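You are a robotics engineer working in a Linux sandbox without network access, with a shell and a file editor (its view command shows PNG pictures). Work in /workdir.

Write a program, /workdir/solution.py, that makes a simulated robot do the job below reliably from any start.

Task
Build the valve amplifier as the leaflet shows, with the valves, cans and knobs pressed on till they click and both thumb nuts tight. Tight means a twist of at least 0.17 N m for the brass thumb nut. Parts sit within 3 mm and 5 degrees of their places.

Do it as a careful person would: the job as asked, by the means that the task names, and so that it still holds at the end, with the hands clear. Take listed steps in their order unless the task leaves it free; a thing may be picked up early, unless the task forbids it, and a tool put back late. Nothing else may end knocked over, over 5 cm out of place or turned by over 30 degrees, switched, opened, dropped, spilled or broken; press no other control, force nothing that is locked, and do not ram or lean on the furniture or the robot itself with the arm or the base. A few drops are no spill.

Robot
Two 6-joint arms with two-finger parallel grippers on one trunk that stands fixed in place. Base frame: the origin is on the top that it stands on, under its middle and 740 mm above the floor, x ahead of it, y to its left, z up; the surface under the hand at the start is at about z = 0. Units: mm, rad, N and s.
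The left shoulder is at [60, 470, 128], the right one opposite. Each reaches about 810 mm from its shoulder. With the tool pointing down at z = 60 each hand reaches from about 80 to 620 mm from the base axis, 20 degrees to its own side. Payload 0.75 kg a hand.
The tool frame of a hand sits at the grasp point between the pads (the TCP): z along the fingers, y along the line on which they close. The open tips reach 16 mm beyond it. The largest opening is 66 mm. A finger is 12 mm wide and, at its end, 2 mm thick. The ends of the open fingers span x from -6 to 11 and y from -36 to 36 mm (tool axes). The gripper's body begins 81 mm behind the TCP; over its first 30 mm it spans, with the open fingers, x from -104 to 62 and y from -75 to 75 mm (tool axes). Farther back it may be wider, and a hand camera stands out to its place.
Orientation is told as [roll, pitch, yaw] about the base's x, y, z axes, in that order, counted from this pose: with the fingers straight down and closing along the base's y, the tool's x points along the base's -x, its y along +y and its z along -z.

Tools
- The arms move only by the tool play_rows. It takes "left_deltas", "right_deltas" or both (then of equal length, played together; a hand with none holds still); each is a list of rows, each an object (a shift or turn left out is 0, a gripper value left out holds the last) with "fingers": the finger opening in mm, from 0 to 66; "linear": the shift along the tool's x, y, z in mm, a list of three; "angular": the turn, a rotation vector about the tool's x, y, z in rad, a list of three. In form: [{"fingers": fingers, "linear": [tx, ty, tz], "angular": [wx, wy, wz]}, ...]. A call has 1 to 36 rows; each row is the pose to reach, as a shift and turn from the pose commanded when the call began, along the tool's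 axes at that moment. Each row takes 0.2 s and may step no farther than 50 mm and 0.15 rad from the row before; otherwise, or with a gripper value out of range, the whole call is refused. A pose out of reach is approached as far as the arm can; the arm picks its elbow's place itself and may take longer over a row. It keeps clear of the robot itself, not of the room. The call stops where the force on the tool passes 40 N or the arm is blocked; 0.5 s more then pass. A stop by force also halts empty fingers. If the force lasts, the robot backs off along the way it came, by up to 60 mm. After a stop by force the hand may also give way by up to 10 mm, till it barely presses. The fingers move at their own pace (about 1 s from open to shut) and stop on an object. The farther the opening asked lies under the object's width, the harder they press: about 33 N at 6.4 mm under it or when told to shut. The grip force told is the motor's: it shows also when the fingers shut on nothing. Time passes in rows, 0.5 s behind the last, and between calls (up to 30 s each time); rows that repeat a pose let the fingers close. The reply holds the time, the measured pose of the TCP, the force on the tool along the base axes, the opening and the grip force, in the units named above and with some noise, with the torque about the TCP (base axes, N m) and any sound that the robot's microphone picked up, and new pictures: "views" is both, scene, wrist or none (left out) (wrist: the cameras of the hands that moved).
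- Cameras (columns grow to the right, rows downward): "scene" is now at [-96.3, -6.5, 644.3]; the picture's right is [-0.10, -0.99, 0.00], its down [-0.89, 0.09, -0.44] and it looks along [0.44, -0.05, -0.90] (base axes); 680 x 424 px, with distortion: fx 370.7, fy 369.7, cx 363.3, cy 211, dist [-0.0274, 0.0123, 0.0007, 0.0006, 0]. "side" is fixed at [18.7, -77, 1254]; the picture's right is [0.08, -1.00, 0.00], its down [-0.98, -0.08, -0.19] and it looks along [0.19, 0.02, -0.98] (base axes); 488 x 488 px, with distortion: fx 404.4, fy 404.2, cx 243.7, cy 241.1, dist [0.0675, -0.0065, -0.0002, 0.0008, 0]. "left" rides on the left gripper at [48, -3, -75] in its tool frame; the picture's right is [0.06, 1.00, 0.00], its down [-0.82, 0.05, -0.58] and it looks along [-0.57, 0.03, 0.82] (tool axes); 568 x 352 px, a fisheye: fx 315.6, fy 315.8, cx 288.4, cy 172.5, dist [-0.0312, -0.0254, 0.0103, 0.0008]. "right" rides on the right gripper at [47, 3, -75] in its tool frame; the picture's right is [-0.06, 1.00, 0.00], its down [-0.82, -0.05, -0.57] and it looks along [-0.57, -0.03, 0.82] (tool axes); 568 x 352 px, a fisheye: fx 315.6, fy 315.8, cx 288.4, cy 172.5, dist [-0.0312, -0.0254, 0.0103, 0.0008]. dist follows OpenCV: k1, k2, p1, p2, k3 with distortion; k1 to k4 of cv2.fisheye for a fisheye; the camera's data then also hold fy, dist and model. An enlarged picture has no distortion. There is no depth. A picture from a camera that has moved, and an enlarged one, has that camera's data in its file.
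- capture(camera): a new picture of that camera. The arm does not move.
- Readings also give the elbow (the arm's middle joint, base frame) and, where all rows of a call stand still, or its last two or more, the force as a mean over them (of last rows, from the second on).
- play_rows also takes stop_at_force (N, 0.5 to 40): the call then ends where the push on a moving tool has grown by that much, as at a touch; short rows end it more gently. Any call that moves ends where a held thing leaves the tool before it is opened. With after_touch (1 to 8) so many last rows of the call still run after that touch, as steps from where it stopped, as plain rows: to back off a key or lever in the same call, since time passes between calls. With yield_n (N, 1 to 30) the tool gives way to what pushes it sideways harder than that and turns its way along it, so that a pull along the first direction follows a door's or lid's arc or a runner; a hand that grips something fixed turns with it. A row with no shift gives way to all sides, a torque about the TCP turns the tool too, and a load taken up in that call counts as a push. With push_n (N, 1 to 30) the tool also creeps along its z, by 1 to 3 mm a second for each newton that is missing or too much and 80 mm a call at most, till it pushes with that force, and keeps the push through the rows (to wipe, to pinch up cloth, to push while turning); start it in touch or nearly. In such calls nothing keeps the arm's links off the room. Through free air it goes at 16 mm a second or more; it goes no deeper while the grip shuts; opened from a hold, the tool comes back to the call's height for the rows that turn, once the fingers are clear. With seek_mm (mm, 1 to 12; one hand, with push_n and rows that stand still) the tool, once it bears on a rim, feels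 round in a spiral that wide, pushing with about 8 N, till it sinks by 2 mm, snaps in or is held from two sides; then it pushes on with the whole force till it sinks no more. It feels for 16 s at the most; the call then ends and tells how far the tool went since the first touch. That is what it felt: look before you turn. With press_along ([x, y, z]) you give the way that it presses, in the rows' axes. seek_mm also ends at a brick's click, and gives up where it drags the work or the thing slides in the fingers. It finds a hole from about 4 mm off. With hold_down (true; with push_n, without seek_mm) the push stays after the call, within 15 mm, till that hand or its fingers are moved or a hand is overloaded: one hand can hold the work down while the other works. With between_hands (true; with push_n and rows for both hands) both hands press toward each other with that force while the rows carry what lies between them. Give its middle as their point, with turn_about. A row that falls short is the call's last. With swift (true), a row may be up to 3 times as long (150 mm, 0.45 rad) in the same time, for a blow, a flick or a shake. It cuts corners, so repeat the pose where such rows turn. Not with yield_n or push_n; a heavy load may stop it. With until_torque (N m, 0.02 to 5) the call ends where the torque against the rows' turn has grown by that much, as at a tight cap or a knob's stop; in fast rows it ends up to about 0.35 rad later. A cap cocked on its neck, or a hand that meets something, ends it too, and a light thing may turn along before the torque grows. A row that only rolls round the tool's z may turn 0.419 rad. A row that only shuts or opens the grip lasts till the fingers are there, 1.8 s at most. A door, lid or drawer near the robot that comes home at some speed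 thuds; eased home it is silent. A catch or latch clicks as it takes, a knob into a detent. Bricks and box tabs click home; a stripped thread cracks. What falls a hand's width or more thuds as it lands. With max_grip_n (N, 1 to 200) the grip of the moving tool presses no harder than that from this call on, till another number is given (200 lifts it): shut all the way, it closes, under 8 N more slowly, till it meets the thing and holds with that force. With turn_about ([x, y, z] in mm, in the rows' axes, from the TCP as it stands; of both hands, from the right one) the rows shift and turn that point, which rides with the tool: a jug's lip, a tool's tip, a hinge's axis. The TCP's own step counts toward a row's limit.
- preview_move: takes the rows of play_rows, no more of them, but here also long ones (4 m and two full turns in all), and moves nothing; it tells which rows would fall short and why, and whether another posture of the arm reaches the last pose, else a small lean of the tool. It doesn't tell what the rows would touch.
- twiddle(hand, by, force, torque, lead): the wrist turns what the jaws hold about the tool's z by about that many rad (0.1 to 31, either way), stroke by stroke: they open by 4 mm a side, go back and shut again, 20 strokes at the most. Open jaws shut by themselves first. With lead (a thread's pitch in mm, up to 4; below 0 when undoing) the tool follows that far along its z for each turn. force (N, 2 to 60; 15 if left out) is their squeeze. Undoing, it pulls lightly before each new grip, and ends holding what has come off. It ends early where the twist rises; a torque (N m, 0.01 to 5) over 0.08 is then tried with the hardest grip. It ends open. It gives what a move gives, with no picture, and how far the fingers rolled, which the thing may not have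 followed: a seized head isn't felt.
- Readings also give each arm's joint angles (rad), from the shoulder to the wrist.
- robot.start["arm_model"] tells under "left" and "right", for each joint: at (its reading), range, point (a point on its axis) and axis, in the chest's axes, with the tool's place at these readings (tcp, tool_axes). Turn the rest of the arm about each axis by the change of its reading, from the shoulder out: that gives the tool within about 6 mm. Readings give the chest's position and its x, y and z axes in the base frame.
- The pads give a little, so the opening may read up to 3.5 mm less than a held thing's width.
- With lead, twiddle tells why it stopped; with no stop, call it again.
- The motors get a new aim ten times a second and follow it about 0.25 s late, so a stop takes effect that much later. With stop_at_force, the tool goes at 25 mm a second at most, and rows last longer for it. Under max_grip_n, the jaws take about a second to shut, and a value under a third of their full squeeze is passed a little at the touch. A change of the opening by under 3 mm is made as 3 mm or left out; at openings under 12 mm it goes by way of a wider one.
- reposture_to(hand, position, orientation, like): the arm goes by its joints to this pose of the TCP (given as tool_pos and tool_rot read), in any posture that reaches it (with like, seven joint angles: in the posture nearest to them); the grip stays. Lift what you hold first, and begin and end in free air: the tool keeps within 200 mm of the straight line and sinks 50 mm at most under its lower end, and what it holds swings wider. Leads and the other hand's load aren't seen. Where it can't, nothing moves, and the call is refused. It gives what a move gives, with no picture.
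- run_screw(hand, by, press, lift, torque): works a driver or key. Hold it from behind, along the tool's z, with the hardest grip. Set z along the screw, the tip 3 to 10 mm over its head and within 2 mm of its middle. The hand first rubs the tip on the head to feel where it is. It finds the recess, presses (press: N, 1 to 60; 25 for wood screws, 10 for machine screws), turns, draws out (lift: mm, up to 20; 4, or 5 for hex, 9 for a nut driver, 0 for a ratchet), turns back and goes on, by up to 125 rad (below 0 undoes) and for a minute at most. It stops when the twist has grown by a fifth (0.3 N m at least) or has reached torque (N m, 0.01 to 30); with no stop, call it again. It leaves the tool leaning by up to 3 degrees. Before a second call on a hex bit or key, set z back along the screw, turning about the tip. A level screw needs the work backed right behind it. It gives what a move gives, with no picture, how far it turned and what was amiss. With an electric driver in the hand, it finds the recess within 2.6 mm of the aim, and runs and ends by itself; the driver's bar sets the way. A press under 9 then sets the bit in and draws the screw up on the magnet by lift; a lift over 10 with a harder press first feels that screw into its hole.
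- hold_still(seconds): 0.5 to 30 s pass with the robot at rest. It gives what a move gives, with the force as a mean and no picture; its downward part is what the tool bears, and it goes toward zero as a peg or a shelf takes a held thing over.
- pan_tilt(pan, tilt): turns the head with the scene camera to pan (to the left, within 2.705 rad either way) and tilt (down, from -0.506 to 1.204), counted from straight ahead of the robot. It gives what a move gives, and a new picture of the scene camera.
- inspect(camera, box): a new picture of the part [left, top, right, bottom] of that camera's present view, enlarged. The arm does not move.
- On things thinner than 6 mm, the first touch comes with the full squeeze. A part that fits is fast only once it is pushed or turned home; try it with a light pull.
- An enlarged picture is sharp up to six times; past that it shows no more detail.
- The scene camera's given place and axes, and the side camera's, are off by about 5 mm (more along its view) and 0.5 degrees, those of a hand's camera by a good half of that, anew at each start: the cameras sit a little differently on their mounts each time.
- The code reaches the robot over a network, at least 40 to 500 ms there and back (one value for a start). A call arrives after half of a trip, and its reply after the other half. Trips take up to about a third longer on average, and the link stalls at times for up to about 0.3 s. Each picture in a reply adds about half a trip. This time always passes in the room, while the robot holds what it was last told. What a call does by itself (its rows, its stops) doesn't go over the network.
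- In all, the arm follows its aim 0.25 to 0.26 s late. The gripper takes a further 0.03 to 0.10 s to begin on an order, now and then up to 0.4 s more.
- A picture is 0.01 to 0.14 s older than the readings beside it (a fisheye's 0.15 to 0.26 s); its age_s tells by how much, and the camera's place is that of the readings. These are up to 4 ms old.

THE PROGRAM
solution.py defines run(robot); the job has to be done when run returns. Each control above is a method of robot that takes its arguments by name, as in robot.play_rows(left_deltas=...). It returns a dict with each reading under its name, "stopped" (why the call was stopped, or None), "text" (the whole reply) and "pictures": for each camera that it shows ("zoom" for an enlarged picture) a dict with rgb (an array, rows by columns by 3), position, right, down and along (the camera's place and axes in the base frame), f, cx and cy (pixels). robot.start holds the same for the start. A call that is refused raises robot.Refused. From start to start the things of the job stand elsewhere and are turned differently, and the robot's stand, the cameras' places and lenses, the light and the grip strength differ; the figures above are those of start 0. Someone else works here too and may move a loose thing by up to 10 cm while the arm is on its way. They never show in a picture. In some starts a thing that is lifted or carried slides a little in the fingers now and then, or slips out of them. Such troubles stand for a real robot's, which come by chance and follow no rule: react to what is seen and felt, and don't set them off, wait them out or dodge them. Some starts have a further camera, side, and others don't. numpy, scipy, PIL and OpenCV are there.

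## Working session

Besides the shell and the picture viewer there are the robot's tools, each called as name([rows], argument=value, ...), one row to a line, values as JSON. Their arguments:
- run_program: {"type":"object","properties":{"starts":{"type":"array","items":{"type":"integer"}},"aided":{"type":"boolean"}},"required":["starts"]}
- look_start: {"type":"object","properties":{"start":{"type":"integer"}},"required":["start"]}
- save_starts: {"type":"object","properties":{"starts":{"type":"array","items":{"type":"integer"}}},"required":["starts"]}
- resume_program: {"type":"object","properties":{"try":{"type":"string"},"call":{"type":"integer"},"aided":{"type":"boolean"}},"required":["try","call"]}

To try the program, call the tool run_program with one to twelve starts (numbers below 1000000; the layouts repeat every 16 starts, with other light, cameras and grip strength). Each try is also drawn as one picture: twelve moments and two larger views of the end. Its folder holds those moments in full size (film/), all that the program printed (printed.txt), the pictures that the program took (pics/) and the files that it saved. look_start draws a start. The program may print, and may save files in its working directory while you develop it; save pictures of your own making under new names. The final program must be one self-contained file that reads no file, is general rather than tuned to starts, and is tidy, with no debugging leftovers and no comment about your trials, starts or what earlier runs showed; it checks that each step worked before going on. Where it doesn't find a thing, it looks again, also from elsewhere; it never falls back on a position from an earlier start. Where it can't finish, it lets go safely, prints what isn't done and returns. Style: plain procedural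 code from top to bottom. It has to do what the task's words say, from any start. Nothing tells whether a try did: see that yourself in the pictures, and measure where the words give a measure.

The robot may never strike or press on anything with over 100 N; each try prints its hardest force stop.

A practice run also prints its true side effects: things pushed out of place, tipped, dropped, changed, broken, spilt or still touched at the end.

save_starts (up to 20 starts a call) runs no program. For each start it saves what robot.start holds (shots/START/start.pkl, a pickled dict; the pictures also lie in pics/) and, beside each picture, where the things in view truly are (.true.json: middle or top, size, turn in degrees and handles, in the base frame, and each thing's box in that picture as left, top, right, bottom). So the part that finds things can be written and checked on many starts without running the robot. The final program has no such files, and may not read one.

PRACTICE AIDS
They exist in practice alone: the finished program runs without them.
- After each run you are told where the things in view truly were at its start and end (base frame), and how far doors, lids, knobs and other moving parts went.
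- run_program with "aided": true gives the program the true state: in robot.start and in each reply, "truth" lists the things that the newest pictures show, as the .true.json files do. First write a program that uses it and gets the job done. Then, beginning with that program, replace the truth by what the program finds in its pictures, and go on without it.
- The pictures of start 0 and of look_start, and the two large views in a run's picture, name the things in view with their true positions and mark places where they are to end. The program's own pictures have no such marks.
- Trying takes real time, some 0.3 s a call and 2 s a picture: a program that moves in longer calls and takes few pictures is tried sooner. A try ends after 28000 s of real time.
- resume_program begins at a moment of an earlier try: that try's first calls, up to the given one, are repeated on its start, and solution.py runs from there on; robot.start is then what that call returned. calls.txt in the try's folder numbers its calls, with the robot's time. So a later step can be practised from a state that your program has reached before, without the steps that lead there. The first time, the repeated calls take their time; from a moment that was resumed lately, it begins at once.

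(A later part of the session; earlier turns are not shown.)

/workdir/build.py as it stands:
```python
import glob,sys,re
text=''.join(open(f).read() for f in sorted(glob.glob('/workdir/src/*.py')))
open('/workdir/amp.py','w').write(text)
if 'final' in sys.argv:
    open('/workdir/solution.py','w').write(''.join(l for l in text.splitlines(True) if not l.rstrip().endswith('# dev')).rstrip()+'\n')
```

```bash
cd /workdir && cat src/70_seat.py src/90_run.py; cat dev.py; cat mkres.py
```

```text
# ---------------------------------------------------------------- fitting the parts

TIGHT = 0.17
WRIST_FRICTION = 0.06  # its share of the twist that is read
STROKE_START, STROKE_END = -2.6, 1.6


def clicks_home(kind):
    return kind.plugs_in or kind is KNOB


def slack(kind):
    """How far above its seat a part may rest before it is made fast."""
    return 8 if kind is NUT else 5 if kind is KNOB else 4 if kind.plugs_in else 3


def entry_depth(kind, seat):
    """How far above its seat a part first meets what it slides into or over."""
    top = {TRANSFORMER.name: 55, SHIELD.name: 46.5 + INPUT_VALVE.height, SPACER.name: STUD_TOP, NUT.name: STUD_TOP,
           GUARD.name: 46.5 + POWER_VALVE.height, KNOB.name: SHAFT_TOP}
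    return top.get(kind.name, SOCKET_Z) - seat[2, 3]


def best_turn(hand, seat):
    """The seat in the base frame, turned about its axis so that the hand has most room there."""
    held = S.arms[hand].held
    places = seat_turns(held.kind, seat)
    tools = places @ inverse(held.pose)
    motors, reach = motors_for(hand, tools), reach_at_seat(hand, tools, held.kind, seat)
    room = room_for_hand(tools, opening(hand) + 12, obstacles())
    middle = middle_of(held.kind, places[0])
    sight = apply(inverse(tools), middle + np.arange(25, 220, 8.0)[:, None] * unit(S.scene_pose[:3, 3] - middle))
    in_view = distance(sight, hand_solids(np.eye(4), opening(hand)), 15.0).min(-1)
    worth = (np.minimum(room, 12) + 0.3 * in_view - 60 * np.maximum(0.4 - reach, 0)
             - np.nan_to_num(abs(motors[:, 5] - S.arms[hand].goal[5])))
    note("turn", room[worth.argmax()], in_view[worth.argmax()], reach[worth.argmax()], motors[worth.argmax()])  # dev
    if reach[worth.argmax()] < -0.1:
        raise Trouble(f"the {held.kind.name}'s seat is out of reach")
    return places[worth.argmax()]


def hover(hand, kind, seat):
    """Bring the held part just over its seat; gives the pose that it is to have there."""
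    held, above = S.arms[hand].held, entry_depth(kind, seat) + 8
    for _ in range(4):
        place, before = best_turn(hand, seat), held.pose
        travel(hand, motors_for(hand, shift(z=above + 12) @ place @ inverse(held.pose)))
        measure_held(hand)
        if moved(kind, before, held.pose) < 4 + 0.02 * kind.half.max():
            settle(hand, shift(z=above) @ place @ inverse(held.pose))
            return place
    raise Trouble(f"the {kind.name} keeps sliding in the fingers")


def push(hand, force, rolls=np.zeros(8), **options):
    """Bear down lightly, rolling the tool to and fro by these angles."""
    down = inverse(tool_now(hand))[:3, :3] @ UNDER
    rows = S.arms[hand].aim @ np.array([from_vector([0, 0, 0, *(angle * down)]) for angle in rolls])
    play(hand, rows, push_n=force, press_along=down.tolist(), **options)


def press_till_click(hand):
    """Press straight down, harder each time. Each joint's aim is moved by its share of the load, so the tool does not stray."""
    levers = (links(hand, motors_now(hand) + 1e-4 * np.eye(6))[2][:, 2, 3] - read_pose(hand)[2, 3]) / 1e-4
    start, load = solve_joints(hand, S.arms[hand].aim), 0.0
    for force in (20, 26, 30, 34, 37):
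        if not S.clicks:
            loads = load + np.array((0.4, 0.8, 1, 1, 1, 1)) * np.clip(force - S.now[hand + "_contact_force"][2], 0, 14)
            if not play(hand, links(hand, start - np.outer(loads, levers / STIFFNESS))[2]):
                return
            load = loads[-1]
            note("pressed", force, load, S.clicks, S.now[hand + "_contact_force"], tool_now(hand)[:3, 3])  # dev
    play(hand, links(hand, start - np.outer(load * np.array((0.7, 0.4, 0.1, 0)), levers / STIFFNESS))[2])


def work_in(hand, kind, place, feel):
    """Lower the held part into its seat; with `feel`, feel for the way where it catches. Tells whether it went in."""
    held = S.arms[hand].held
    slide(hand, shift(z=slack(kind) - 6) @ place @ inverse(held.pose), stop_at_force=10)
    note("lowered", (inverse(place) @ tool_now(hand) @ held.pose)[:3, 3], str(S.now["stopped"])[:18], S.now[hand + "_contact_force"])  # dev
    wiggle = np.sin(around(12) * 2) * (0.08 if kind.is_round else 0.025)
    for way in ({}, {"seek_mm": 3}, {"rolls": np.tile(wiggle, 2)}, {"seek_mm": 5}) if feel else ({},):
        push(hand, 8, **way)
        check_grip(hand)
        off = (inverse(place) @ tool_now(hand) @ held.pose)[:3, 3]
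        note("pushed", list(way), off, str(S.now["stopped"])[:18], S.now[hand + "_contact_force"], opening(hand), S.clicks)  # dev
        if S.clicks or off[2] < slack(kind) or length(off[:2]) > 7:
            break
    return S.clicks or (-9 < off[2] < slack(kind) and length(off[:2]) < 4.5)


def roll(hand, by, step, **options):
    """Turn the last joint alone."""
    arm = S.arms[hand]
    arm.goal = arm.goal + by * np.eye(6)[5]
    return play(hand, arm.aim @ turn(Z, np.linspace(0, by, int(abs(by) / step) + 2)[1:]), **options)


def twist(hand):
    return -np.dot(S.now[hand + "_wrist_torque"], tool_now(hand)[:3, 2]) - WRIST_FRICTION


def tighten(hand):
    """Turn on in short steps for as long as the nut resists; gives the greatest steady twist that it bore."""
    twists, best = [], 0.0
    while best < 1.5 * TIGHT and (len(twists) < 6 or len(twists) < 26 and np.mean(twists[-6:]) > 0.07):
        roll(hand, 0.05, 0.03)
        twists.append(twist(hand))
        best = np.convolve(twists, np.ones(3) / 3).max()
    note("tighten", best, np.array(twists), opening(hand))  # dev
    return best


def grip_nut(hand, seat):
    """Take the nut on its stud anew, with the wrist wound back for a stroke."""
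    set_fingers(hand, NUT.width + 12)
    reset_aim(hand)
    roll(hand, STROKE_START - S.arms[hand].goal[5], 0.4)
    pose = S.chassis @ seat @ shift(z=NUT.grip + 2) @ DOWN
    settle(hand, pose @ turn(Z, STROKE_START - motors_for(hand, pose)[5]), within=1.5)
    set_fingers(hand, 0)
    if abs(opening(hand) - NUT.width) > 4:
        raise Trouble("the thumb nut is not on its stud")


def screw_down(hand, seat):
    """Run the nut down its thread, stroke by stroke, till it is tight."""
    for stroke in range(20):
        if stroke or S.arms[hand].goal[5] > STROKE_END - 0.3:
            grip_nut(hand, seat)
        ran_free = roll(hand, min(STROKE_END - S.arms[hand].goal[5], 4.5), 0.15, until_torque=0.17)
        note("stroke", stroke, ran_free, motors_now(hand)[5], twist(hand), tool_now(hand)[:3, 3] - (S.chassis @ seat)[:3, 3], opening(hand))  # dev
        if (not ran_free or twist(hand) > 0.12) and tighten(hand) > TIGHT + 0.02:
            S.tight = True
            return
    raise Trouble("the thumb nut does not get tight")


def put_in(hand, kind, seat):
    """Put the held part in its seat, press or screw it home, let go and look at it."""
    for feel in (False, False, True) if kind.plugs_in else (True, True):  # a tall part swings in the fingers when it is dragged
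        place = hover(hand, kind, seat)
        S.clicks = 0
        if work_in(hand, kind, place, feel):
            break
        note("MISSED", kind.name)  # dev
        push(hand, 1.5)
        lift(hand, place[2, 3] + entry_depth(kind, seat) + 20 - (tool_now(hand) @ S.arms[hand].held.pose)[2, 3])
    else:
        raise Trouble(f"the {kind.name} does not go into its seat")
    if clicks_home(kind):
        press_till_click(hand)
    push(hand, 1.5)
    part = Record(kind=kind, pose=place, score=0.5)
    S.loose.append(part)
    S.arms[hand].held = None
    if kind is NUT:
        screw_down(hand, seat)
    let_go(hand)
    examine(hand, part)


def from_above(hand, kind, seat, height):
    """The best tool pose for working on a part in its seat, at this height over the part's foot."""
    tools = S.chassis @ seat @ grips([height], around(24), (0,) if kind is NUT else (0, 0.13, 0.26, 0.39))
    worth = (np.minimum(room_for_hand(tools, NUT.width, obstacles()), 15) + 60 * np.minimum(reach_for(hand, tools), 0.3)
             - 20 * lean_of(tools))
    return tools[worth.argmax()]


def make_fast(part, seat):
    """Finish a part that stands loose in its seat: screw it down, or press on its top with the fingertips."""
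    kind = part.kind
    hand = fitting_hand(kind, seat)
    park(other_than(hand))
    if kind is NUT:
        tool = from_above(hand, kind, seat, NUT.grip + 2)
        approach(hand, tool @ shift(z=-BACK_OFF), fingers=NUT.width + 12)
        slide(hand, tool)
        grip_nut(hand, seat)
        screw_down(hand, seat)
    else:
        tool = from_above(hand, kind, seat, kind.height) @ shift(z=-TIP)
        approach(hand, shift(z=20) @ tool, fingers=6)
        slide(hand, shift(z=-2) @ tool, stop_at_force=8)
        push(hand, 8)
        press_till_click(hand)
        push(hand, 1.5)
    let_go(hand)
    examine(hand, part)


def in_seat(kind, seat, high):
    """The part that has been seen in this seat, at most so high; else None."""
    for part in known(kind):
        off = inverse(S.chassis @ seat) @ part.pose
        square = kind.is_round or abs(off[1, 0]) < 0.08
        note("seat", kind.name, off[:3, 3], off[:3, 2], off[1, 0]) if length(off[:3, 3]) < 30 else 0  # dev
        if length(off[:2, 3]) < 3 and -3 < off[2, 3] < high and off[2, 2] > np.cos(0.087) and square:
            return part
    return None


# ---------------------------------------------------------------- the job

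def wake(robot):
    """Start from the robot's own figures; the calibration improves on them."""
    vars(S).clear()
    S.robot, S.now, S.arms = robot, robot.start, {}
    S.chassis, S.leaflet, S.loose, S.fitted, S.tried_grips, S.mistaken = None, None, [], [], [], []
    S.attempts = S.clicks = 0
    for hand in (LEFT, RIGHT):
        mount = inverse(read_pose(hand)) @ given_pose(robot.start["pictures"][hand])
        S.arms[hand] = Record(lag=USUAL_LAG, given_mount=mount, mount_readings=[mount], held=None)
        set_errors(hand, 0 * ERROR_SIZES)
        lose_aim(hand)


def back_off():
    """Draw the empty hands back from whatever went wrong, and park them."""
    for hand in (RIGHT, LEFT):
        if not S.arms[hand].held and abs(S.arms[hand].goal - PARKED).max() > 0.01:
            let_go(hand)
            park(hand)


def keep_trying(action, tries):
    """Carry out an action; after each trouble, back off and try again. Tells whether it worked."""
    for attempt in range(tries):
        try:
            if attempt:
                back_off()
            action(again=attempt > 0)
            return True
        except Exception as trouble:
            print(f"Trouble: {trouble}")
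            note("TROUBLE", trouble, "" if isinstance(trouble, Trouble) else "CRASH " + traceback.format_exc()[-900:]); snap(f"t{S.attempts}")  # dev
            S.attempts += 1
            if isinstance(trouble, Hopeless):
                break
    return False


def get_ready(again):
    for hand in (LEFT, RIGHT):
        park(hand)
    calibrate()
    survey()


def is_fast(kind):
    return S.clicks > 0 if clicks_home(kind) else S.tight or kind is not NUT


def next_step(again):
    """Fit the leaflet's next part, and see that it sits as it should."""
    kind, seat = STEPS[len(S.fitted)]
    if not again:
        S.lost_at, S.clicks, S.tight, S.tried_in_seat = (S.chassis @ seat)[:3, 3], 0, False, False
    elif not holder():
        find_again(kind)
    if holder() or S.tried_in_seat or not in_seat(kind, seat, slack(kind)):
        S.tried_in_seat = False
        put_in(fetch(kind, seat), kind, seat)
    part = in_seat(kind, seat, slack(kind))
    if part and not is_fast(kind):
        S.tried_in_seat = kind is not NUT
        make_fast(part, seat)
    part = in_seat(kind, seat, 4 if kind is KNOB else 3)
    if not part or not is_fast(kind):
        raise Trouble(f"the {kind.name} does not sit fast in its place")
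    forget(part)
    S.fitted.append((kind, seat))


def clear_hands(again):
    back_off()
    if holder():
        set_down(holder(), None)
    back_off()


def run(robot):
    wake(robot)
    going = keep_trying(get_ready, 3)
    while going and len(S.fitted) < len(STEPS):
        note("=====", len(S.fitted), STEPS[len(S.fitted)][0].name); snap(f"s{len(S.fitted)}")  # dev
        going = keep_trying(next_step, 10)
    keep_trying(clear_hands, 4)
    if len(S.fitted) < len(STEPS):
        print("Not fitted: " + ", ".join(kind.name for kind, _ in STEPS[len(S.fitted):]) + ".")
"""dev wrapper: logging, state snapshots"""
import os; os.environ['OPENBLAS_NUM_THREADS']='1'
import sys,pickle,time,copy,numpy as np,cv2,re,traceback
cv2.setNumThreads(1)
sys.path.insert(0,'/workdir')
import amp
from amp import S
np.set_printoptions(precision=2,suppress=True,linewidth=220)
N=[0]; LOG=[None]; T0=time.time()
def fmt(a): return '%.2f'%a if isinstance(a,(float,np.floating)) else str(a)
def note(*a):
    if LOG[0] is None: print(*map(fmt,a)); return
    LOG[0].write('[%d %.0fs] '%(N[0],S.now['clock'])+' '.join(map(fmt,a))+'\n'); LOG[0].flush()
amp.SEARCH_LIMIT=[9999]; amp.note=note; amp.traceback=traceback; amp.print=lambda *a: note('PRINT',*a)
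BY={k.name:k for k in amp.KINDS}
LIMIT=[800]; CHAOS=[]; HAZARD=[1/35]; RND=np.random.default_rng()
READ=re.compile(r'^(clock|left_|right_|chest|head pan|truth|(left|right) joints allow)')
def extra(r): return ' | '.join(l for l in r['text'].split('\n') if not READ.match(l) and l!=r['stopped'])
class Wrap:
    def __init__(s,robot,start=None): s.r=robot; s.start=start or robot.start; s.Refused=robot.Refused; s.f=open('acts.txt','w'); s.truth=robot.start.get('truth')
    def __getattr__(s,name):
        def call(**k):
            h='left' if 'left_deltas' in k else 'right'
            if name=='play_rows' and CHAOS and S.arms[h].held and len(S.fitted) in CHAOS and set(k)=={h+'_deltas'} and 'fingers' not in k[h+'_deltas'][0] and S.now[h+'_gripper_force']>15 and not (S.arms[h].held.kind.plugs_in and len(k[h+'_deltas'])in(4,6) and S.now[h+'_contact_force'][2]>4):
                rows=k[h+'_deltas']; hit=np.flatnonzero(RND.random(len(rows))<HAZARD[0])
                if len(hit):
                    CHAOS.remove(len(S.fitted)); rows=[dict(r) for r in rows[:hit[0]+2]]; rows[hit[0]]['fingers']=min(S.now[h+'_gripper_width']+9,66)
                    plain(**{h+'_deltas':rows}); r=dict(plain(**{h+'_deltas':[{'fingers':0.}]})); r['stopped']='fake: the held thing left the tool'
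                    note('CHAOS',S.arms[h].held.kind.name,h,r[h+'_tool_pos']); return r
            return plain(**k)
        def plain(**k):
            if time.process_time()>LIMIT[0]: raise KeyboardInterrupt('cpu limit')
            try: r=getattr(s.r,name)(**k)
            except s.r.Refused as e: s.f.write(f'REFUSED {name} {e}\n'); s.f.flush(); raise
            N[0]+=1
            if r.get('truth'): s.truth=r['truth']
            h=k.get('hand') or ('left' if 'left_deltas' in k else 'right')
            kk={a:(len(b) if 'deltas' in a else b) for a,b in k.items() if a not in('position','orientation','like')}
            if h+'_deltas' in k and 'fingers' in k[h+'_deltas'][0]: kk['fingers']=round(k[h+'_deltas'][0]['fingers'],1)
            t=f"{N[0]} {name} {kk}"
            if h+'_tool_pos' in r: t+=f" t={r['clock']} p={r[h+'_tool_pos']} F={r[h+'_contact_force']} w={r[h+'_gripper_width']} g={r[h+'_gripper_force']} stop={str(r['stopped'])[:75]} {extra(r)}"
            s.f.write(t+'\n'); s.f.flush()
            return r
        return call
def begin(robot):
    LOG[0]=open('log.txt','w'); return Wrap(robot)
def strip(r): return {k:v for k,v in r.items() if k!='pictures'}
def snap(name):
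    d={k:v for k,v in vars(S).items() if k not in('robot','overview')}; d['now']=strip(d['now'])
    pickle.dump((N[0],d,S.robot.start),open(f'{name}.pkl','wb')); note('snapshot',name,N[0])
def restore(path,robot=None):
    N[0],d,start=pickle.load(open(path,'rb')); vars(S).update(d)
    for p in S.loose+[a.held for a in S.arms.values() if a.held]: p.kind=BY[p.kind.name]
    for k,v in dict(tried_grips=[],clicks=0,mistaken=[],tight=False,tried_in_seat=False).items(): vars(S).setdefault(k,v)
    S.fitted=[(BY[k.name],s) for k,s in S.fitted]
    if robot: LOG[0]=open('log.txt','w'); S.robot=Wrap(robot,start)
    else: S.robot=amp.Record(start=start)
def keep(name,obj): pickle.dump(obj,open(name+'.pkl','wb'))

def crop(view,pts,size=220,margin=12,gam=.75,marks=()):
    px=amp.project(view,pts); m=margin*amp.pixels_per_mm(view,np.mean(pts,0))
    lo,hi=np.maximum(px.min(0)-m,0),np.minimum(px.max(0)+m,view.rgb.shape[1::-1]); k=size/max((hi-lo).max(),9); lo=(lo+hi)/2-size/2/k
    im=cv2.GaussianBlur(view.rgb,(0,0),max(.4/k,.1)) if k<1 else view.rgb
    im=cv2.warpAffine(im,np.c_[k*np.eye(2),-k*lo],(size,size),flags=cv2.INTER_CUBIC); im=(255*np.clip(im/220,0,1)**gam).astype(np.uint8)
    for P,col in marks:
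        if len(P):
            for p in (amp.project(view,P)-lo)*k: cv2.circle(im,tuple(int(np.clip(a,-999,9999)*16) for a in p),13,col,-1,cv2.LINE_AA,4)
    return im
def line(view,pieces,pose):
    v=amp.Record(**vars(view)); v.tint=view.rgb; v.covers=[amp.silhouette(v,p) for p in v.hidden_by]; return amp.apply(pose,amp.outline(v,pieces,pose).points)
def draw(view,kind,pose,size=220,margin=10,text=''):
    im=crop(view,amp.apply(pose,np.concatenate([p.points for p in kind.shape])),size,margin,marks=[(line(view,kind.shape,pose),(0,255,0))])
    cv2.putText(im,text,(2,12),0,.45,(255,0,255)); return im
import os
def seen(name,views,kind,pose):
    if LOG[0] is None or pose is None: return
    os.makedirs('seen',exist_ok=True)
    for i,v in enumerate(views):
        cv2.imwrite(f'seen/{N[0]:04d}_{name}{i}.jpg',draw(v,kind,pose,300,14,f'{N[0]} {name} {v.camera}')[...,::-1])
    pickle.dump(([amp.Record(**{**vars(v),'rgb':cv2.imencode('.jpg',v.rgb,[1,97])[1]}) for v in views],kind.name,pose,S.white,getattr(S,'table_tint',None)),open(f'seen/{N[0]:04d}_{name}.pkl','wb'))
amp.seen=seen; amp.snap=snap
def unseen(path):
    views,name,pose,S.white,S.table_tint=pickle.load(open(path,'rb'))
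    for v in views: v.rgb=cv2.imdecode(v.rgb,1)
    return views,BY[name],pose
def truth(name,near=None):
    ts=[t for t in S.robot.truth or [] if name in t['name']]
    if near is not None and ts:
        d=S.chassis0[:3,3]-[*S.robot.start['truth'][0]['centre'][:2],0]; ts=[min(ts,key=lambda t:amp.length(t['centre']+d-near))]
    return [(t['centre'],t['tilt']) for t in ts]
"""mkres.py run snap [last] : writes solution.py resuming there; mkres.py fresh"""
import sys,pickle,os,shutil,time
sys.path.insert(0,'/workdir'); import amp
head='''import sys,os; sys.path.insert(0,'/workdir'); print('numpy' in sys.modules) if 'numpy' in sys.modules else 0; os.environ['OPENBLAS_NUM_THREADS']='1'
import amp
from dev import *; from amp import *
import dev,cProfile
def run(robot):
    prof=cProfile.Profile(); prof.enable() if %s else 0
    try:
'''+''.join('        '+l+'\n' for l in os.environ.get('PRE','').split(';;') if l)
tail='''    except BaseException: note('CRASH',traceback.format_exc()[-1200:])
    note('END',len(S.fitted),'real',time.time()-T0,'cpu',time.process_time())
    prof.disable(); prof.dump_stats('prof')
'''
if sys.argv[1]=='fresh': body='        amp.run(begin(robot))\n'
elif sys.argv[1]=='chaos': body='''        amp.wake(begin(robot)); dev.LIMIT[0]=1500
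        going=keep_trying(get_ready,3)
        while going and len(S.fitted)<18:
            note("=====", len(S.fitted), STEPS[len(S.fitted)][0].name); snap(f"s{len(S.fitted)}")
            if not keep_trying(amp.next_step,6):
                note('TROUBLE FAILED STEP',len(S.fitted)); keep_trying(clear_hands,4); S.fitted.append(STEPS[len(S.fitted)])
        keep_trying(clear_hands,4)
'''
else:
    run,sn=sys.argv[1:3]
    body=f'''        restore('/workdir/runs/{run}/{sn}.pkl',robot)
        going=True
        if '{sn}'[0]=='t':
            S.attempts+=1; back_off(); going=keep_trying(lambda again: amp.next_step(True),10)
        while going and len(S.fitted)<{sys.argv[3] if len(sys.argv)>3 else 18}:
            note("=====", len(S.fitted), STEPS[len(S.fitted)][0].name); snap(f"s{{len(S.fitted)}}")
            going=keep_trying(amp.next_step,10)
        keep_trying(clear_hands,4)
'''
    print('call',pickle.load(open(f'/workdir/runs/{run}/{sn}.pkl','rb'))[0])
open('/workdir/solution.py','w').write(head%('PROF' in os.environ)+body+tail)
```

```bash
cd /workdir && python3 build.py final && python3 -m pyflakes solution.py 2>/dev/null; grep -n "note(\|seen(\|snap(\|SEARCH_LIMIT" solution.py | head; wc solution.py; cp -r src src_v8; cat rep.sh; cat ch.py | head -40
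```

```text
 1934 11395 90779 solution.py
#!/bin/bash
# rep.sh RUN : troubles of every start
for d in runs/$1_*; do echo "== $d"; grep -h "TROUBLE\|END\|CRASH\|Error\|CHAOS" $d/log.txt | cut -c1-130 | awk '{k=$0; sub(/^\[[^]]*\]/,"",k); if(k!=p) print; p=k}'; grep -h "heard: [^s]\|left the tool\|40 N\|blocked\|out of reach\|REFUSED" $d/acts.txt | grep -v preview_move | sed 's/ p=.*stop=/ /; s/play_rows//; s/_deltas//' | cut -c1-${2:-210}; done
import sys,glob,re
for f in sorted(glob.glob(f'runs/{sys.argv[1]}_start*/log.txt')):
    print('==',f.split('/')[1]); step=None; out=[]
    def flush():
        if out and any(not o.startswith(('C@','slip')) for o in out) : print('  ',step,' '.join(out))
        elif out: print('  ',step,'ok',out[0])
    for l in open(f):
        m=re.match(r'\[(\d+) \d+s\] (.*)',l)
        if not m:
            if 'Error' in l or 'Interrupt' in l: out.append(l.strip()[:70])
            continue
        n,t=m.groups()
        if t.startswith('====='): flush(); out=[]; step=f'[{n}] '+t[6:].replace('valve ','').replace(' valve','').replace('output ','')[:12]
        elif t.startswith('CHAOS'): out.append('C@'+','.join(str(round(float(v))) for v in re.findall(r'-?[\d.]+',t.split('[')[1])))
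        elif t.startswith('TROUBLE'):
            s=t[8:]
            for a,b in [('slipped','slip'),('not where','notthere'),('no room to grip','noroom'),('not found','NOTFOUND'),('FAILED','FAILED'),('fingers met','met'),('been moved','moved'),('does not go','nogo'),('not sit fast','notfast'),('not get hold','nohold'),('no clear way','noway'),('was stopped','stopped'),('out of reach','reach'),('does not hold','badhold'),('made out','unseen'),('no good grip','nogrip'),('met something','met2'),('no free place','noplace'),('cannot meet','nomeet'),('no room to look','nolook'),('sliding','sliding')]:
                if a in s: s=b; break
            out.append(s[:60] if s=='slip' else f'{s[:60]}:{n}')
        elif t.startswith('END'): out.append(t)
    flush()
```

run_program(starts=[65,66,67])

```text
start 65: the program ran to its end; ended at 773 s after 412 calls; force stops 0; side effects: amp can1 is still touched; picture: runs/034_start65/film.png
truly, at the start (base frame, mm): amplifier chassis middle [315.0, -150.0, 57.0], turned -90.0 degrees; valve guard middle [479.0, -157.0, 19.0], turned -94.0 degrees; output transformer middle [283.0, -392.0, 25.0], turned 19.0 degrees; valve shield middle [583.0, -433.0, 33.0], turned 173.0 degrees; guard spacer middle [99.0, -230.0, 26.0], turned -61.0 degrees; output transformer middle [470.0, -503.0, 25.0], turned -172.0 degrees; valve shield middle [229.0, -459.0, 33.0], turned -176.0 degrees; guard spacer middle [354.0, -446.0, 26.0], turned 21.0 degrees; rectifier valve middle [80.0, -95.0, 16.0], turned 90.0 degrees; capacitor can middle [179.0, 96.0, 15.0], turned -47.0 degrees; capacitor can middle [488.0, 82.0, 20.0], turned -4.0 degrees; input valve middle [148.0, 227.0, 14.0], turned 138.0 degrees;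 input valve middle [425.0, 280.0, 15.0], turned -110.0 degrees; power valve middle [169.0, -22.0, 45.0], turned 164.0 degrees; power valve middle [530.0, 159.0, 15.0], turned 89.0 degrees; brass thumb nut middle [447.0, -375.0, 7.0], turned -110.0 degrees
truly, at the end (base frame, mm): amplifier chassis middle [315.0, -150.0, 57.0], turned -90.0 degrees; valve guard middle [479.0, -157.0, 19.0], turned -94.0 degrees; output transformer middle [376.0, -31.0, 70.0], turned -90.0 degrees; valve shield middle [583.0, -433.0, 33.0], turned 173.0 degrees; guard spacer middle [99.0, -230.0, 26.0], turned -61.0 degrees; output transformer middle [376.0, -269.0, 70.0], turned -90.0 degrees; valve shield middle [229.0, -459.0, 33.0], turned -176.0 degrees; guard spacer middle [354.0, -446.0, 26.0], turned 21.0 degrees; rectifier valve middle [377.0, -150.0, 96.0], turned 150.0 degrees; capacitor can middle [377.0, -98.0, 82.0], turned 1.0 degrees; capacitor can middle [378.0, -201.0, 143.0], turned 2.0 degrees; input valve middle [148.0, 227.0, 14.0], turned 138.0 degrees; input valve middle [425.0, 280.0, 15.0], turned -110.0 degrees; power valve middle [169.0, -22.0, 45.0], turned 164.0 degrees; power valve middle [530.0, 159.0, 15.0], turned 89.0 degrees; brass thumb nut middle [447.0, -375.0, 7.0], turned -110.0 degrees
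Trouble: the capacitor can does not sit fast in its place
Trouble: there is no free place to put the capacitor can down
Trouble: there is no free place to put the capacitor can down
Trouble: there is no free place to put the capacitor can down
Trouble: there is no free place to put the capacitor can down
Trouble: there is no free place to put the capacitor can down
Trouble: there is no free place to put the capacitor can down
Trouble: there is no free place to put the capacitor can down
Trouble: there is no free place to put the capacitor can down
Trouble: there is no free place to put the capacitor can down
Trouble: there is no free place to put the capacitor can down
Trouble: there is no free place to put the capacitor can down
Trouble: there is no free place to put the capacitor can down
Trouble: there is no free place to put the capacitor can down
Not fitted: capacitor can, power valve, power valve, input valve, input valve, valve shield, valve shield, guard spacer, guard spacer, valve guard, thumb nut, thumb nut, knob, knob.

start 66: the program ran to its end; ended at 2104 s after 1178 calls; force stops 0; side effects: none; picture: runs/034_start66/film.png
truly, at the start (base frame, mm): amplifier chassis middle [329.0, -108.0, 57.0], turned -92.0 degrees; valve guard middle [478.0, -100.0, 19.0], turned -90.0 degrees; output transformer middle [484.0, -315.0, 25.0], turned 56.0 degrees; valve shield middle [315.0, -485.0, 33.0], turned 23.0 degrees; guard spacer middle [124.0, -214.0, 26.0], turned -19.0 degrees; output transformer middle [544.0, -443.0, 25.0], turned -120.0 degrees; valve shield middle [356.0, -365.0, 33.0], turned 2.0 degrees; guard spacer middle [180.0, -102.0, 26.0], turned -26.0 degrees; rectifier valve middle [328.0, 325.0, 16.0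], turned 164.0 degrees; capacitor can middle [105.0, 128.0, 15.0], turned 137.0 degrees; capacitor can middle [506.0, 143.0, 15.0], turned 98.0 degrees; input valve middle [495.0, 234.0, 15.0], turned 172.0 degrees; input valve middle [475.0, 351.0, 15.0], turned 102.0 degrees; power valve middle [497.0, 172.0, 45.0], turned -10.0 degrees; power valve middle [191.0, 280.0, 15.0], turned 92.0 degrees; brass thumb nut middle [51.0, -332.0, 7.0], turned 162.0 degrees
truly, at the end (base frame, mm): amplifier chassis middle [329.0, -108.0, 57.0], turned -92.0 degrees; valve guard middle [321.0, -107.0, 99.0], turned 88.0 degrees; output transformer middle [387.0, -229.0, 70.0], turned 88.0 degrees; valve shield middle [320.0, -137.0, 78.0], turned 100.0 degrees; guard spacer middle [316.0, -250.0, 71.0], turned -51.0 degrees; output transformer middle [394.0, 10.0, 70.0], turned 88.0 degrees; valve shield middle [322.0, -77.0, 78.0], turned 50.0 degrees; guard spacer middle [325.0, 36.0, 71.0], turned -50.0 degrees; rectifier valve middle [391.0, -109.0, 96.0], turned 55.0 degrees; capacitor can middle [392.0, -57.0, 82.0], turned 0.0 degrees; capacitor can middle [389.0, -161.0, 82.0], turned -61.0 degrees; input valve middle [320.0, -137.0, 81.0], turned -22.0 degrees; input valve middle [322.0, -77.0, 81.0], turned -93.0 degrees; power valve middle [318.0, -195.0, 91.0], turned -108.0 degrees; power valve middle [323.0, -19.0, 91.0], turned 56.0 degrees; brass thumb nut middle [316.0, -250.0, 109.0], turned 50.0 degrees
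Trouble: the thumb nut does not sit fast in its place
Trouble: the fingers met something before they were round the thumb nut
Trouble: the fingers met something before they were round the thumb nut

start 67: the program ran to its end; ended at 2383 s after 1119 calls; force stops 0; side effects: none; picture: runs/034_start67/film.png
truly, at the start (base frame, mm): amplifier chassis middle [315.0, -100.0, 57.0], turned -90.0 degrees; valve guard middle [478.0, -100.0, 19.0], turned -90.0 degrees; output transformer middle [439.0, -367.0, 25.0], turned 9.0 degrees; valve shield middle [594.0, -382.0, 33.0], turned -97.0 degrees; guard spacer middle [251.0, -417.0, 26.0], turned -55.0 degrees; output transformer middle [109.0, -330.0, 25.0], turned 85.0 degrees; valve shield middle [335.0, -346.0, 33.0], turned 105.0 degrees; guard spacer middle [321.0, -458.0, 26.0], turned 160.0 degrees; rectifier valve middle [491.0, 108.0, 16.0], turned 50.0 degrees; capacitor can middle [162.0, 102.0, 15.0], turned -87.0 degrees; capacitor can middle [541.0, 198.0, 36.0], turned -33.0 degrees; input valve middle [96.0, -55.0, 15.0], turned -46.0 degrees; input valve middle [491.0, 170.0, 14.0], turned -45.0 degrees; power valve middle [482.0, 328.0, 15.0], turned 28.0 degrees; power valve middle [371.0, 324.0, 15.0], turned 143.0 degrees; brass thumb nut middle [507.0, -436.0, 7.0], turned -143.0 degrees
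truly, at the end (base frame, mm): amplifier chassis middle [315.0, -100.0, 57.0], turned -90.0 degrees; valve guard middle [307.0, -99.0, 99.0], turned -90.0 degrees; output transformer middle [376.0, 19.0, 70.0], turned -90.0 degrees; valve shield middle [306.0, -130.0, 78.0], turned -57.0 degrees; guard spacer middle [307.0, 43.0, 71.0], turned 115.0 degrees; output transformer middle [377.0, -219.0, 70.0], turned 90.0 degrees; valve shield middle [307.0, -70.0, 78.0], turned 155.0 degrees; guard spacer middle [307.0, -244.0, 71.0], turned -127.0 degrees; rectifier valve middle [377.0, -100.0, 96.0], turned 67.0 degrees; capacitor can middle [377.0, -48.0, 82.0], turned 10.0 degrees; capacitor can middle [377.0, -152.0, 82.0], turned 134.0 degrees; input valve middle [307.0, -130.0, 81.0], turned 15.0 degrees; input valve middle [307.0, -70.0, 81.0], turned 48.0 degrees; power valve middle [307.0, -188.0, 91.0], turned 124.0 degrees; power valve middle [307.0, -12.0, 91.0], turned 99.0 degrees; brass thumb nut middle [307.0, -243.0, 109.0], turned -105.0 degrees
Trouble: the input valve slipped out of the right hand
```

View /workdir/start0/pics/000_scene.png

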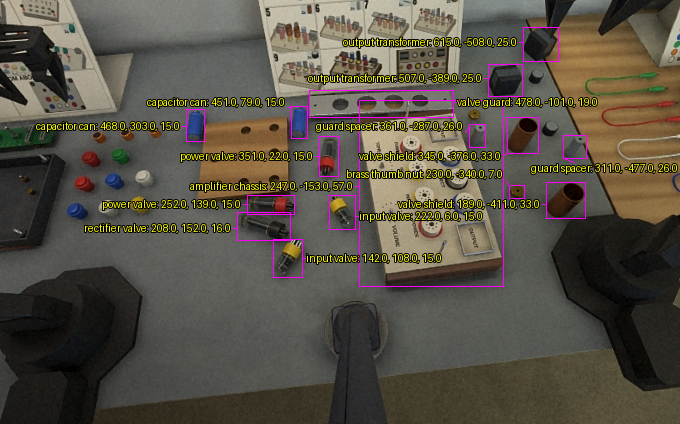

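```bash
cd /workdir/runs/034_start65 && ls; ls pics | wc -l; sed -n 270,412p calls.txt | cut -c1-200 | head -150
```

```text
calls.txt
film
film.png
pics
printed.txt
solution.py
314
270 534.3 s inspect
271 534.8 s inspect
272 541.5 s play_rows
273 543.5 s play_rows
274 545.5 s play_rows
275 547.5 s play_rows
276 549.6 s play_rows
277 550.0 s inspect
278 551.6 s play_rows
279 553.5 s play_rows
280 555.5 s play_rows
281 557.5 s play_rows
282 559.9 s play_rows
283 561.0 s play_rows
284 562.1 s play_rows
285 564.0 s play_rows
286 568.2 s play_rows
287 573.1 s play_rows
288 573.3 s inspect
289 573.7 s inspect
290 576.6 s play_rows
291 578.6 s play_rows
292 580.6 s play_rows
293 582.8 s play_rows
294 585.2 s play_rows
295 587.3 s play_rows
296 589.3 s play_rows
297 591.3 s play_rows
298 593.3 s play_rows
299 595.2 s play_rows
300 596.8 s play_rows
301 599.2 s play_rows
302 600.4 s play_rows
303 602.2 s play_rows
304 603.4 s reposture_to
305 606.2 s play_rows
306 607.3 s play_rows
307 607.5 s inspect
308 610.9 s play_rows
309 611.9 s play_rows
310 612.1 s inspect
311 624.1 s play_rows
312 625.9 s play_rows
313 629.7 s play_rows
314 629.9 s inspect
315 630.3 s inspect
316 630.7 s inspect
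317 631.2 s inspect
318 631.5 s inspect
319 632.0 s inspect
320 632.3 s inspect
321 632.7 s inspect
322 633.1 s inspect
323 655.1 s play_rows
324 656.0 s play_rows
325 656.3 s inspect
326 661.4 s play_rows
327 662.4 s play_rows
328 662.6 s inspect
329 677.6 s play_rows
330 678.7 s play_rows
331 678.9 s inspect
332 689.0 s play_rows
333 690.0 s play_rows
334 690.2 s inspect
335 693.1 s play_rows
336 694.1 s play_rows
337 694.4 s inspect
338 706.6 s play_rows
339 707.6 s play_rows
340 707.9 s inspect
341 710.9 s play_rows
342 711.9 s play_rows
343 712.1 s inspect
344 725.9 s play_rows
345 726.8 s play_rows
346 727.1 s inspect
347 730.2 s play_rows
348 731.1 s play_rows
349 731.4 s inspect
350 733.1 s preview_move
351 733.3 s preview_move
352 736.9 s play_rows
353 738.8 s play_rows
354 740.8 s play_rows
355 741.0 s inspect
356 742.7 s play_rows
357 743.9 s play_rows
358 746.3 s play_rows
359 747.8 s play_rows
360 749.5 s play_rows
361 749.8 s inspect
362 750.2 s inspect
363 750.6 s inspect
364 751.0 s inspect
365 751.6 s inspect
366 752.0 s inspect
367 752.4 s inspect
368 752.8 s inspect
369 753.5 s inspect
370 753.9 s inspect
371 754.3 s inspect
372 754.6 s inspect
373 755.3 s inspect
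374 755.6 s inspect
375 756.1 s inspect
376 756.5 s inspect
377 757.1 s inspect
378 757.5 s inspect
379 757.9 s inspect
380 758.2 s inspect
381 758.9 s inspect
382 759.2 s inspect
383 759.7 s inspect
384 760.0 s inspect
385 760.7 s inspect
386 761.0 s inspect
387 761.4 s inspect
388 761.8 s inspect
389 762.5 s inspect
390 762.8 s inspect
391 763.2 s inspect
392 763.6 s inspect
393 764.3 s inspect
394 764.6 s inspect
395 765.0 s inspect
396 765.5 s inspect
397 766.1 s inspect
398 766.6 s inspect
399 767.0 s inspect
400 767.3 s inspect
401 768.0 s inspect
402 768.4 s inspect
403 768.8 s inspect
404 769.2 s inspect
405 769.7 s inspect
406 770.1 s inspect
407 770.5 s inspect
408 770.9 s inspect
409 771.6 s inspect
410 772.0 s inspect
411 772.4 s inspect
412 772.8 s inspect
```

View /workdir/runs/034_start65/film.png

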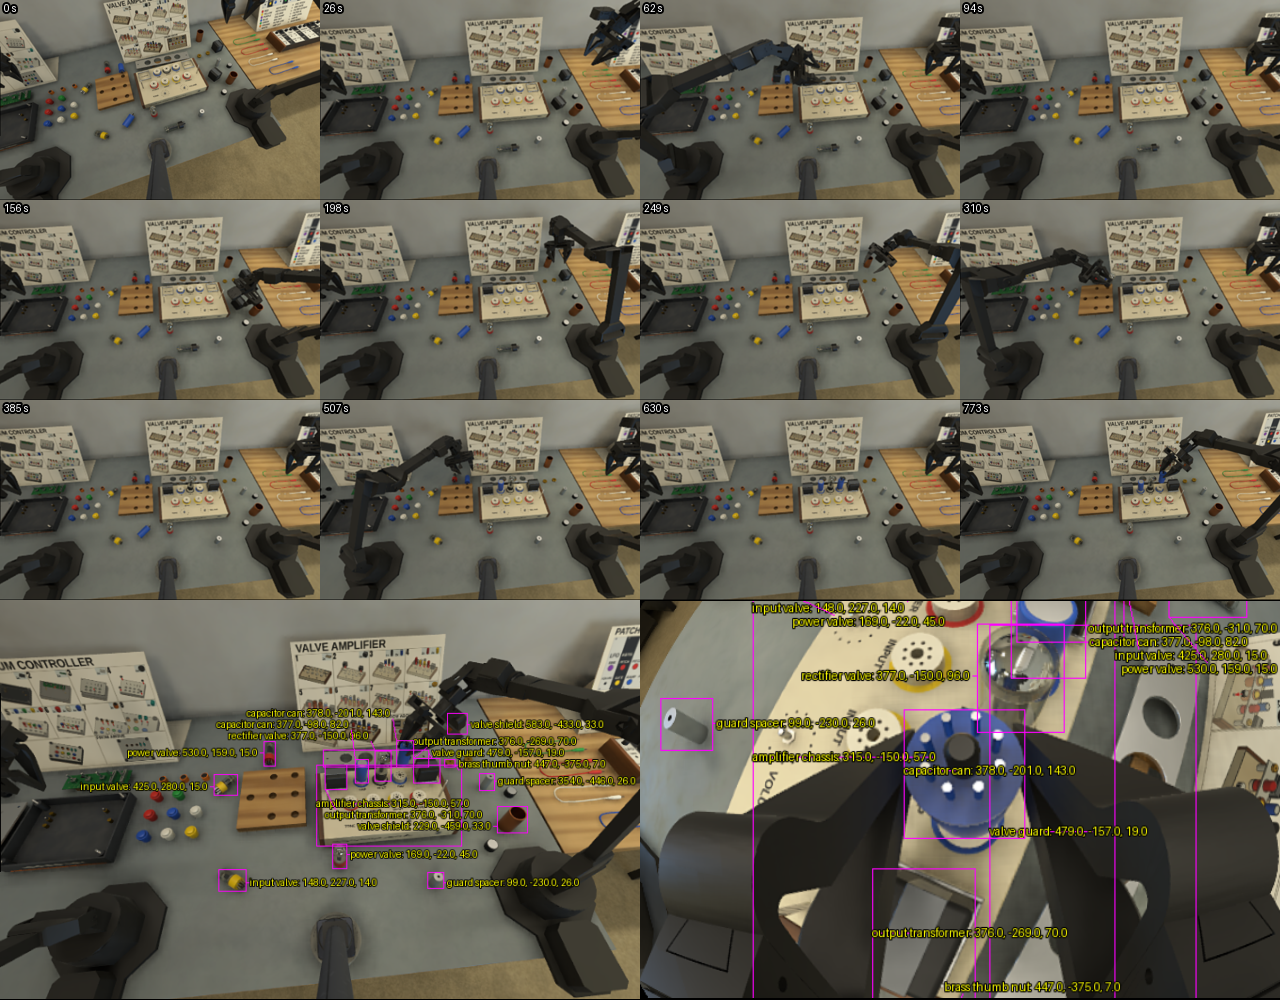

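```bash
cd /workdir/runs/034_start65 && ls pics | sed -n 1,400p | grep png | awk -F_ '$1+0>=235 && $1+0<=315' | tr '\n' ' '; cat /workdir/sh.py; cat /workdir/wide.py; cat /workdir/ed.py
```

```text
236_zoom.png 247_zoom.png 248_zoom.png 252_zoom.png 261_zoom.png 262_zoom.png 276_zoom.png 280_zoom.png 284_zoom.png 287_zoom.png 295_zoom.png 307_zoom.png 309_zoom.png 315_zoom.png """sh.py size cols files...: contact sheet"""
import sys,cv2,numpy as np,os
if os.path.exists('/workdir/v/a.png'): os.remove('/workdir/v/a.png')
size,cols=int(sys.argv[1]),int(sys.argv[2]); ims=[]
for f in sys.argv[3:]:
    im=cv2.imread(f); k=size/max(im.shape[:2]); im=cv2.resize(im,None,fx=k,fy=k,interpolation=cv2.INTER_AREA); ims.append(im)
H=max(i.shape[0] for i in ims); ims=[cv2.copyMakeBorder(i,0,H-i.shape[0],0,size-i.shape[1],0) for i in ims]
while len(ims)%cols: ims.append(ims[0]*0)
cv2.imwrite('/workdir/v/a.png',np.vstack([np.hstack(ims[i:i+cols]) for i in range(0,len(ims),cols)]))
"""wide.py cols size files.pkl... : whole saved views"""
import sys,glob,builtins
from dev import *
import amp
cols,size=int(sys.argv[1]),int(sys.argv[2]); ims=[]
for a in sys.argv[3:]:
    run,st,n=a.split(':')[:3]; f=sorted(glob.glob(f'runs/{run}_start{st}/seen/{int(n):04d}_*.pkl'))[0]
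    views,kind,pose=unseen(f)
    for i,v in enumerate(views):
        if a.count(':')==3 and i!=int(a[-1]): continue
        ims.append(draw(v,kind,pose,size,60,a))
while len(ims)%cols: ims.append(ims[0]*0)
cv2.imwrite('v/a.png',np.vstack([np.hstack(ims[i:i+cols]) for i in range(0,len(ims),cols)])[...,::-1])
def sub(p,a,b):
    p='/workdir/'+p if '.' in p else __import__('glob').glob(f'/workdir/src/{p}_*.py')[0]
    s=open(p).read(); assert s.count(a)==1,(p,s.count(a),a); open(p,'w').write(s.replace(a,b))
```

```bash
cd /workdir/runs/034_start65 && ls pics | grep png | tr '\n' ' ' | cut -c1-3000; sed -n 236,275p calls.txt | tr '\n' ';'; cd /workdir; python3 sh.py 420 3 $(for n in 236 247 248 252 261 262 276 280 284 287 295 307; do echo runs/034_start65/pics/${n}_zoom.png; done)
```

```text
000_left.png 000_right.png 000_scene.png 000_side.png 006_scene.png 007_zoom.png 008_zoom.png 009_zoom.png 010_zoom.png 011_zoom.png 012_zoom.png 013_zoom.png 014_zoom.png 015_zoom.png 016_zoom.png 019_zoom.png 021_zoom.png 024_zoom.png 026_zoom.png 029_zoom.png 031_zoom.png 034_zoom.png 036_zoom.png 039_zoom.png 043_zoom.png 045_zoom.png 048_zoom.png 050_zoom.png 053_zoom.png 056_zoom.png 058_zoom.png 061_zoom.png 063_zoom.png 066_zoom.png 067_zoom.png 068_zoom.png 069_zoom.png 070_zoom.png 071_zoom.png 072_zoom.png 073_zoom.png 074_zoom.png 078_zoom.png 081_zoom.png 090_zoom.png 098_zoom.png 099_zoom.png 112_zoom.png 116_zoom.png 119_zoom.png 123_zoom.png 132_zoom.png 140_zoom.png 141_zoom.png 153_zoom.png 157_zoom.png 162_zoom.png 165_zoom.png 175_zoom.png 187_zoom.png 188_zoom.png 192_zoom.png 204_zoom.png 205_zoom.png 219_zoom.png 222_zoom.png 227_zoom.png 230_zoom.png 236_zoom.png 247_zoom.png 248_zoom.png 252_zoom.png 261_zoom.png 262_zoom.png 276_zoom.png 280_zoom.png 284_zoom.png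 287_zoom.png 295_zoom.png 307_zoom.png 309_zoom.png 315_zoom.png 327_zoom.png 328_zoom.png 347_zoom.png 350_zoom.png 355_zoom.png 356_zoom.png 357_zoom.png 358_zoom.png 359_zoom.png 360_zoom.png 361_zoom.png 362_zoom.png 363_zoom.png 366_zoom.png 369_zoom.png 373_zoom.png 376_zoom.png 379_zoom.png 382_zoom.png 385_zoom.png 389_zoom.png 392_zoom.png 398_zoom.png 404_zoom.png 405_zoom.png 406_zoom.png 407_zoom.png 408_zoom.png 409_zoom.png 410_zoom.png 411_zoom.png 412_zoom.png 413_zoom.png 414_zoom.png 415_zoom.png 416_zoom.png 417_zoom.png 418_zoom.png 419_zoom.png 420_zoom.png 421_zoom.png 422_zoom.png 423_zoom.png 424_zoom.png 425_zoom.png 426_zoom.png 427_zoom.png 428_zoom.png 429_zoom.png 430_zoom.png 431_zoom.png 432_zoom.png 433_zoom.png 434_zoom.png 435_zoom.png 436_zoom.png 438_zoom.png 439_zoom.png 440_zoom.png 441_zoom.png 442_zoom.png 443_zoom.png 444_zoom.png 445_zoom.png 446_zoom.png 447_zoom.png 448_zoom.png 449_zoom.png 450_zoom.png 451_zoom.png 452_zoom.png 453_zoom.png 454_zoom.png 455_zoom.png 456_zoom.png 
236 470.9 s play_rows;237 472.7 s play_rows;238 473.8 s reposture_to;239 477.2 s play_rows;240 478.2 s play_rows;241 478.5 s inspect;242 481.8 s play_rows;243 482.7 s play_rows;244 483.0 s inspect;245 491.8 s play_rows;246 496.4 s play_rows;247 497.4 s play_rows;248 497.7 s inspect;249 500.7 s play_rows;250 501.7 s play_rows;251 502.0 s inspect;252 503.7 s preview_move;253 503.9 s preview_move;254 507.4 s play_rows;255 509.4 s play_rows;256 511.4 s play_rows;257 513.5 s play_rows;258 513.7 s inspect;259 515.4 s play_rows;260 516.6 s play_rows;261 519.4 s play_rows;262 520.6 s play_rows;263 521.8 s play_rows;264 523.2 s play_rows;265 524.9 s play_rows;266 526.2 s reposture_to;267 530.0 s play_rows;268 532.0 s play_rows;269 534.1 s play_rows;270 534.3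 s inspect;271 534.8 s inspect;272 541.5 s play_rows;273 543.5 s play_rows;274 545.5 s play_rows;275 547.5 s play_rows;
```

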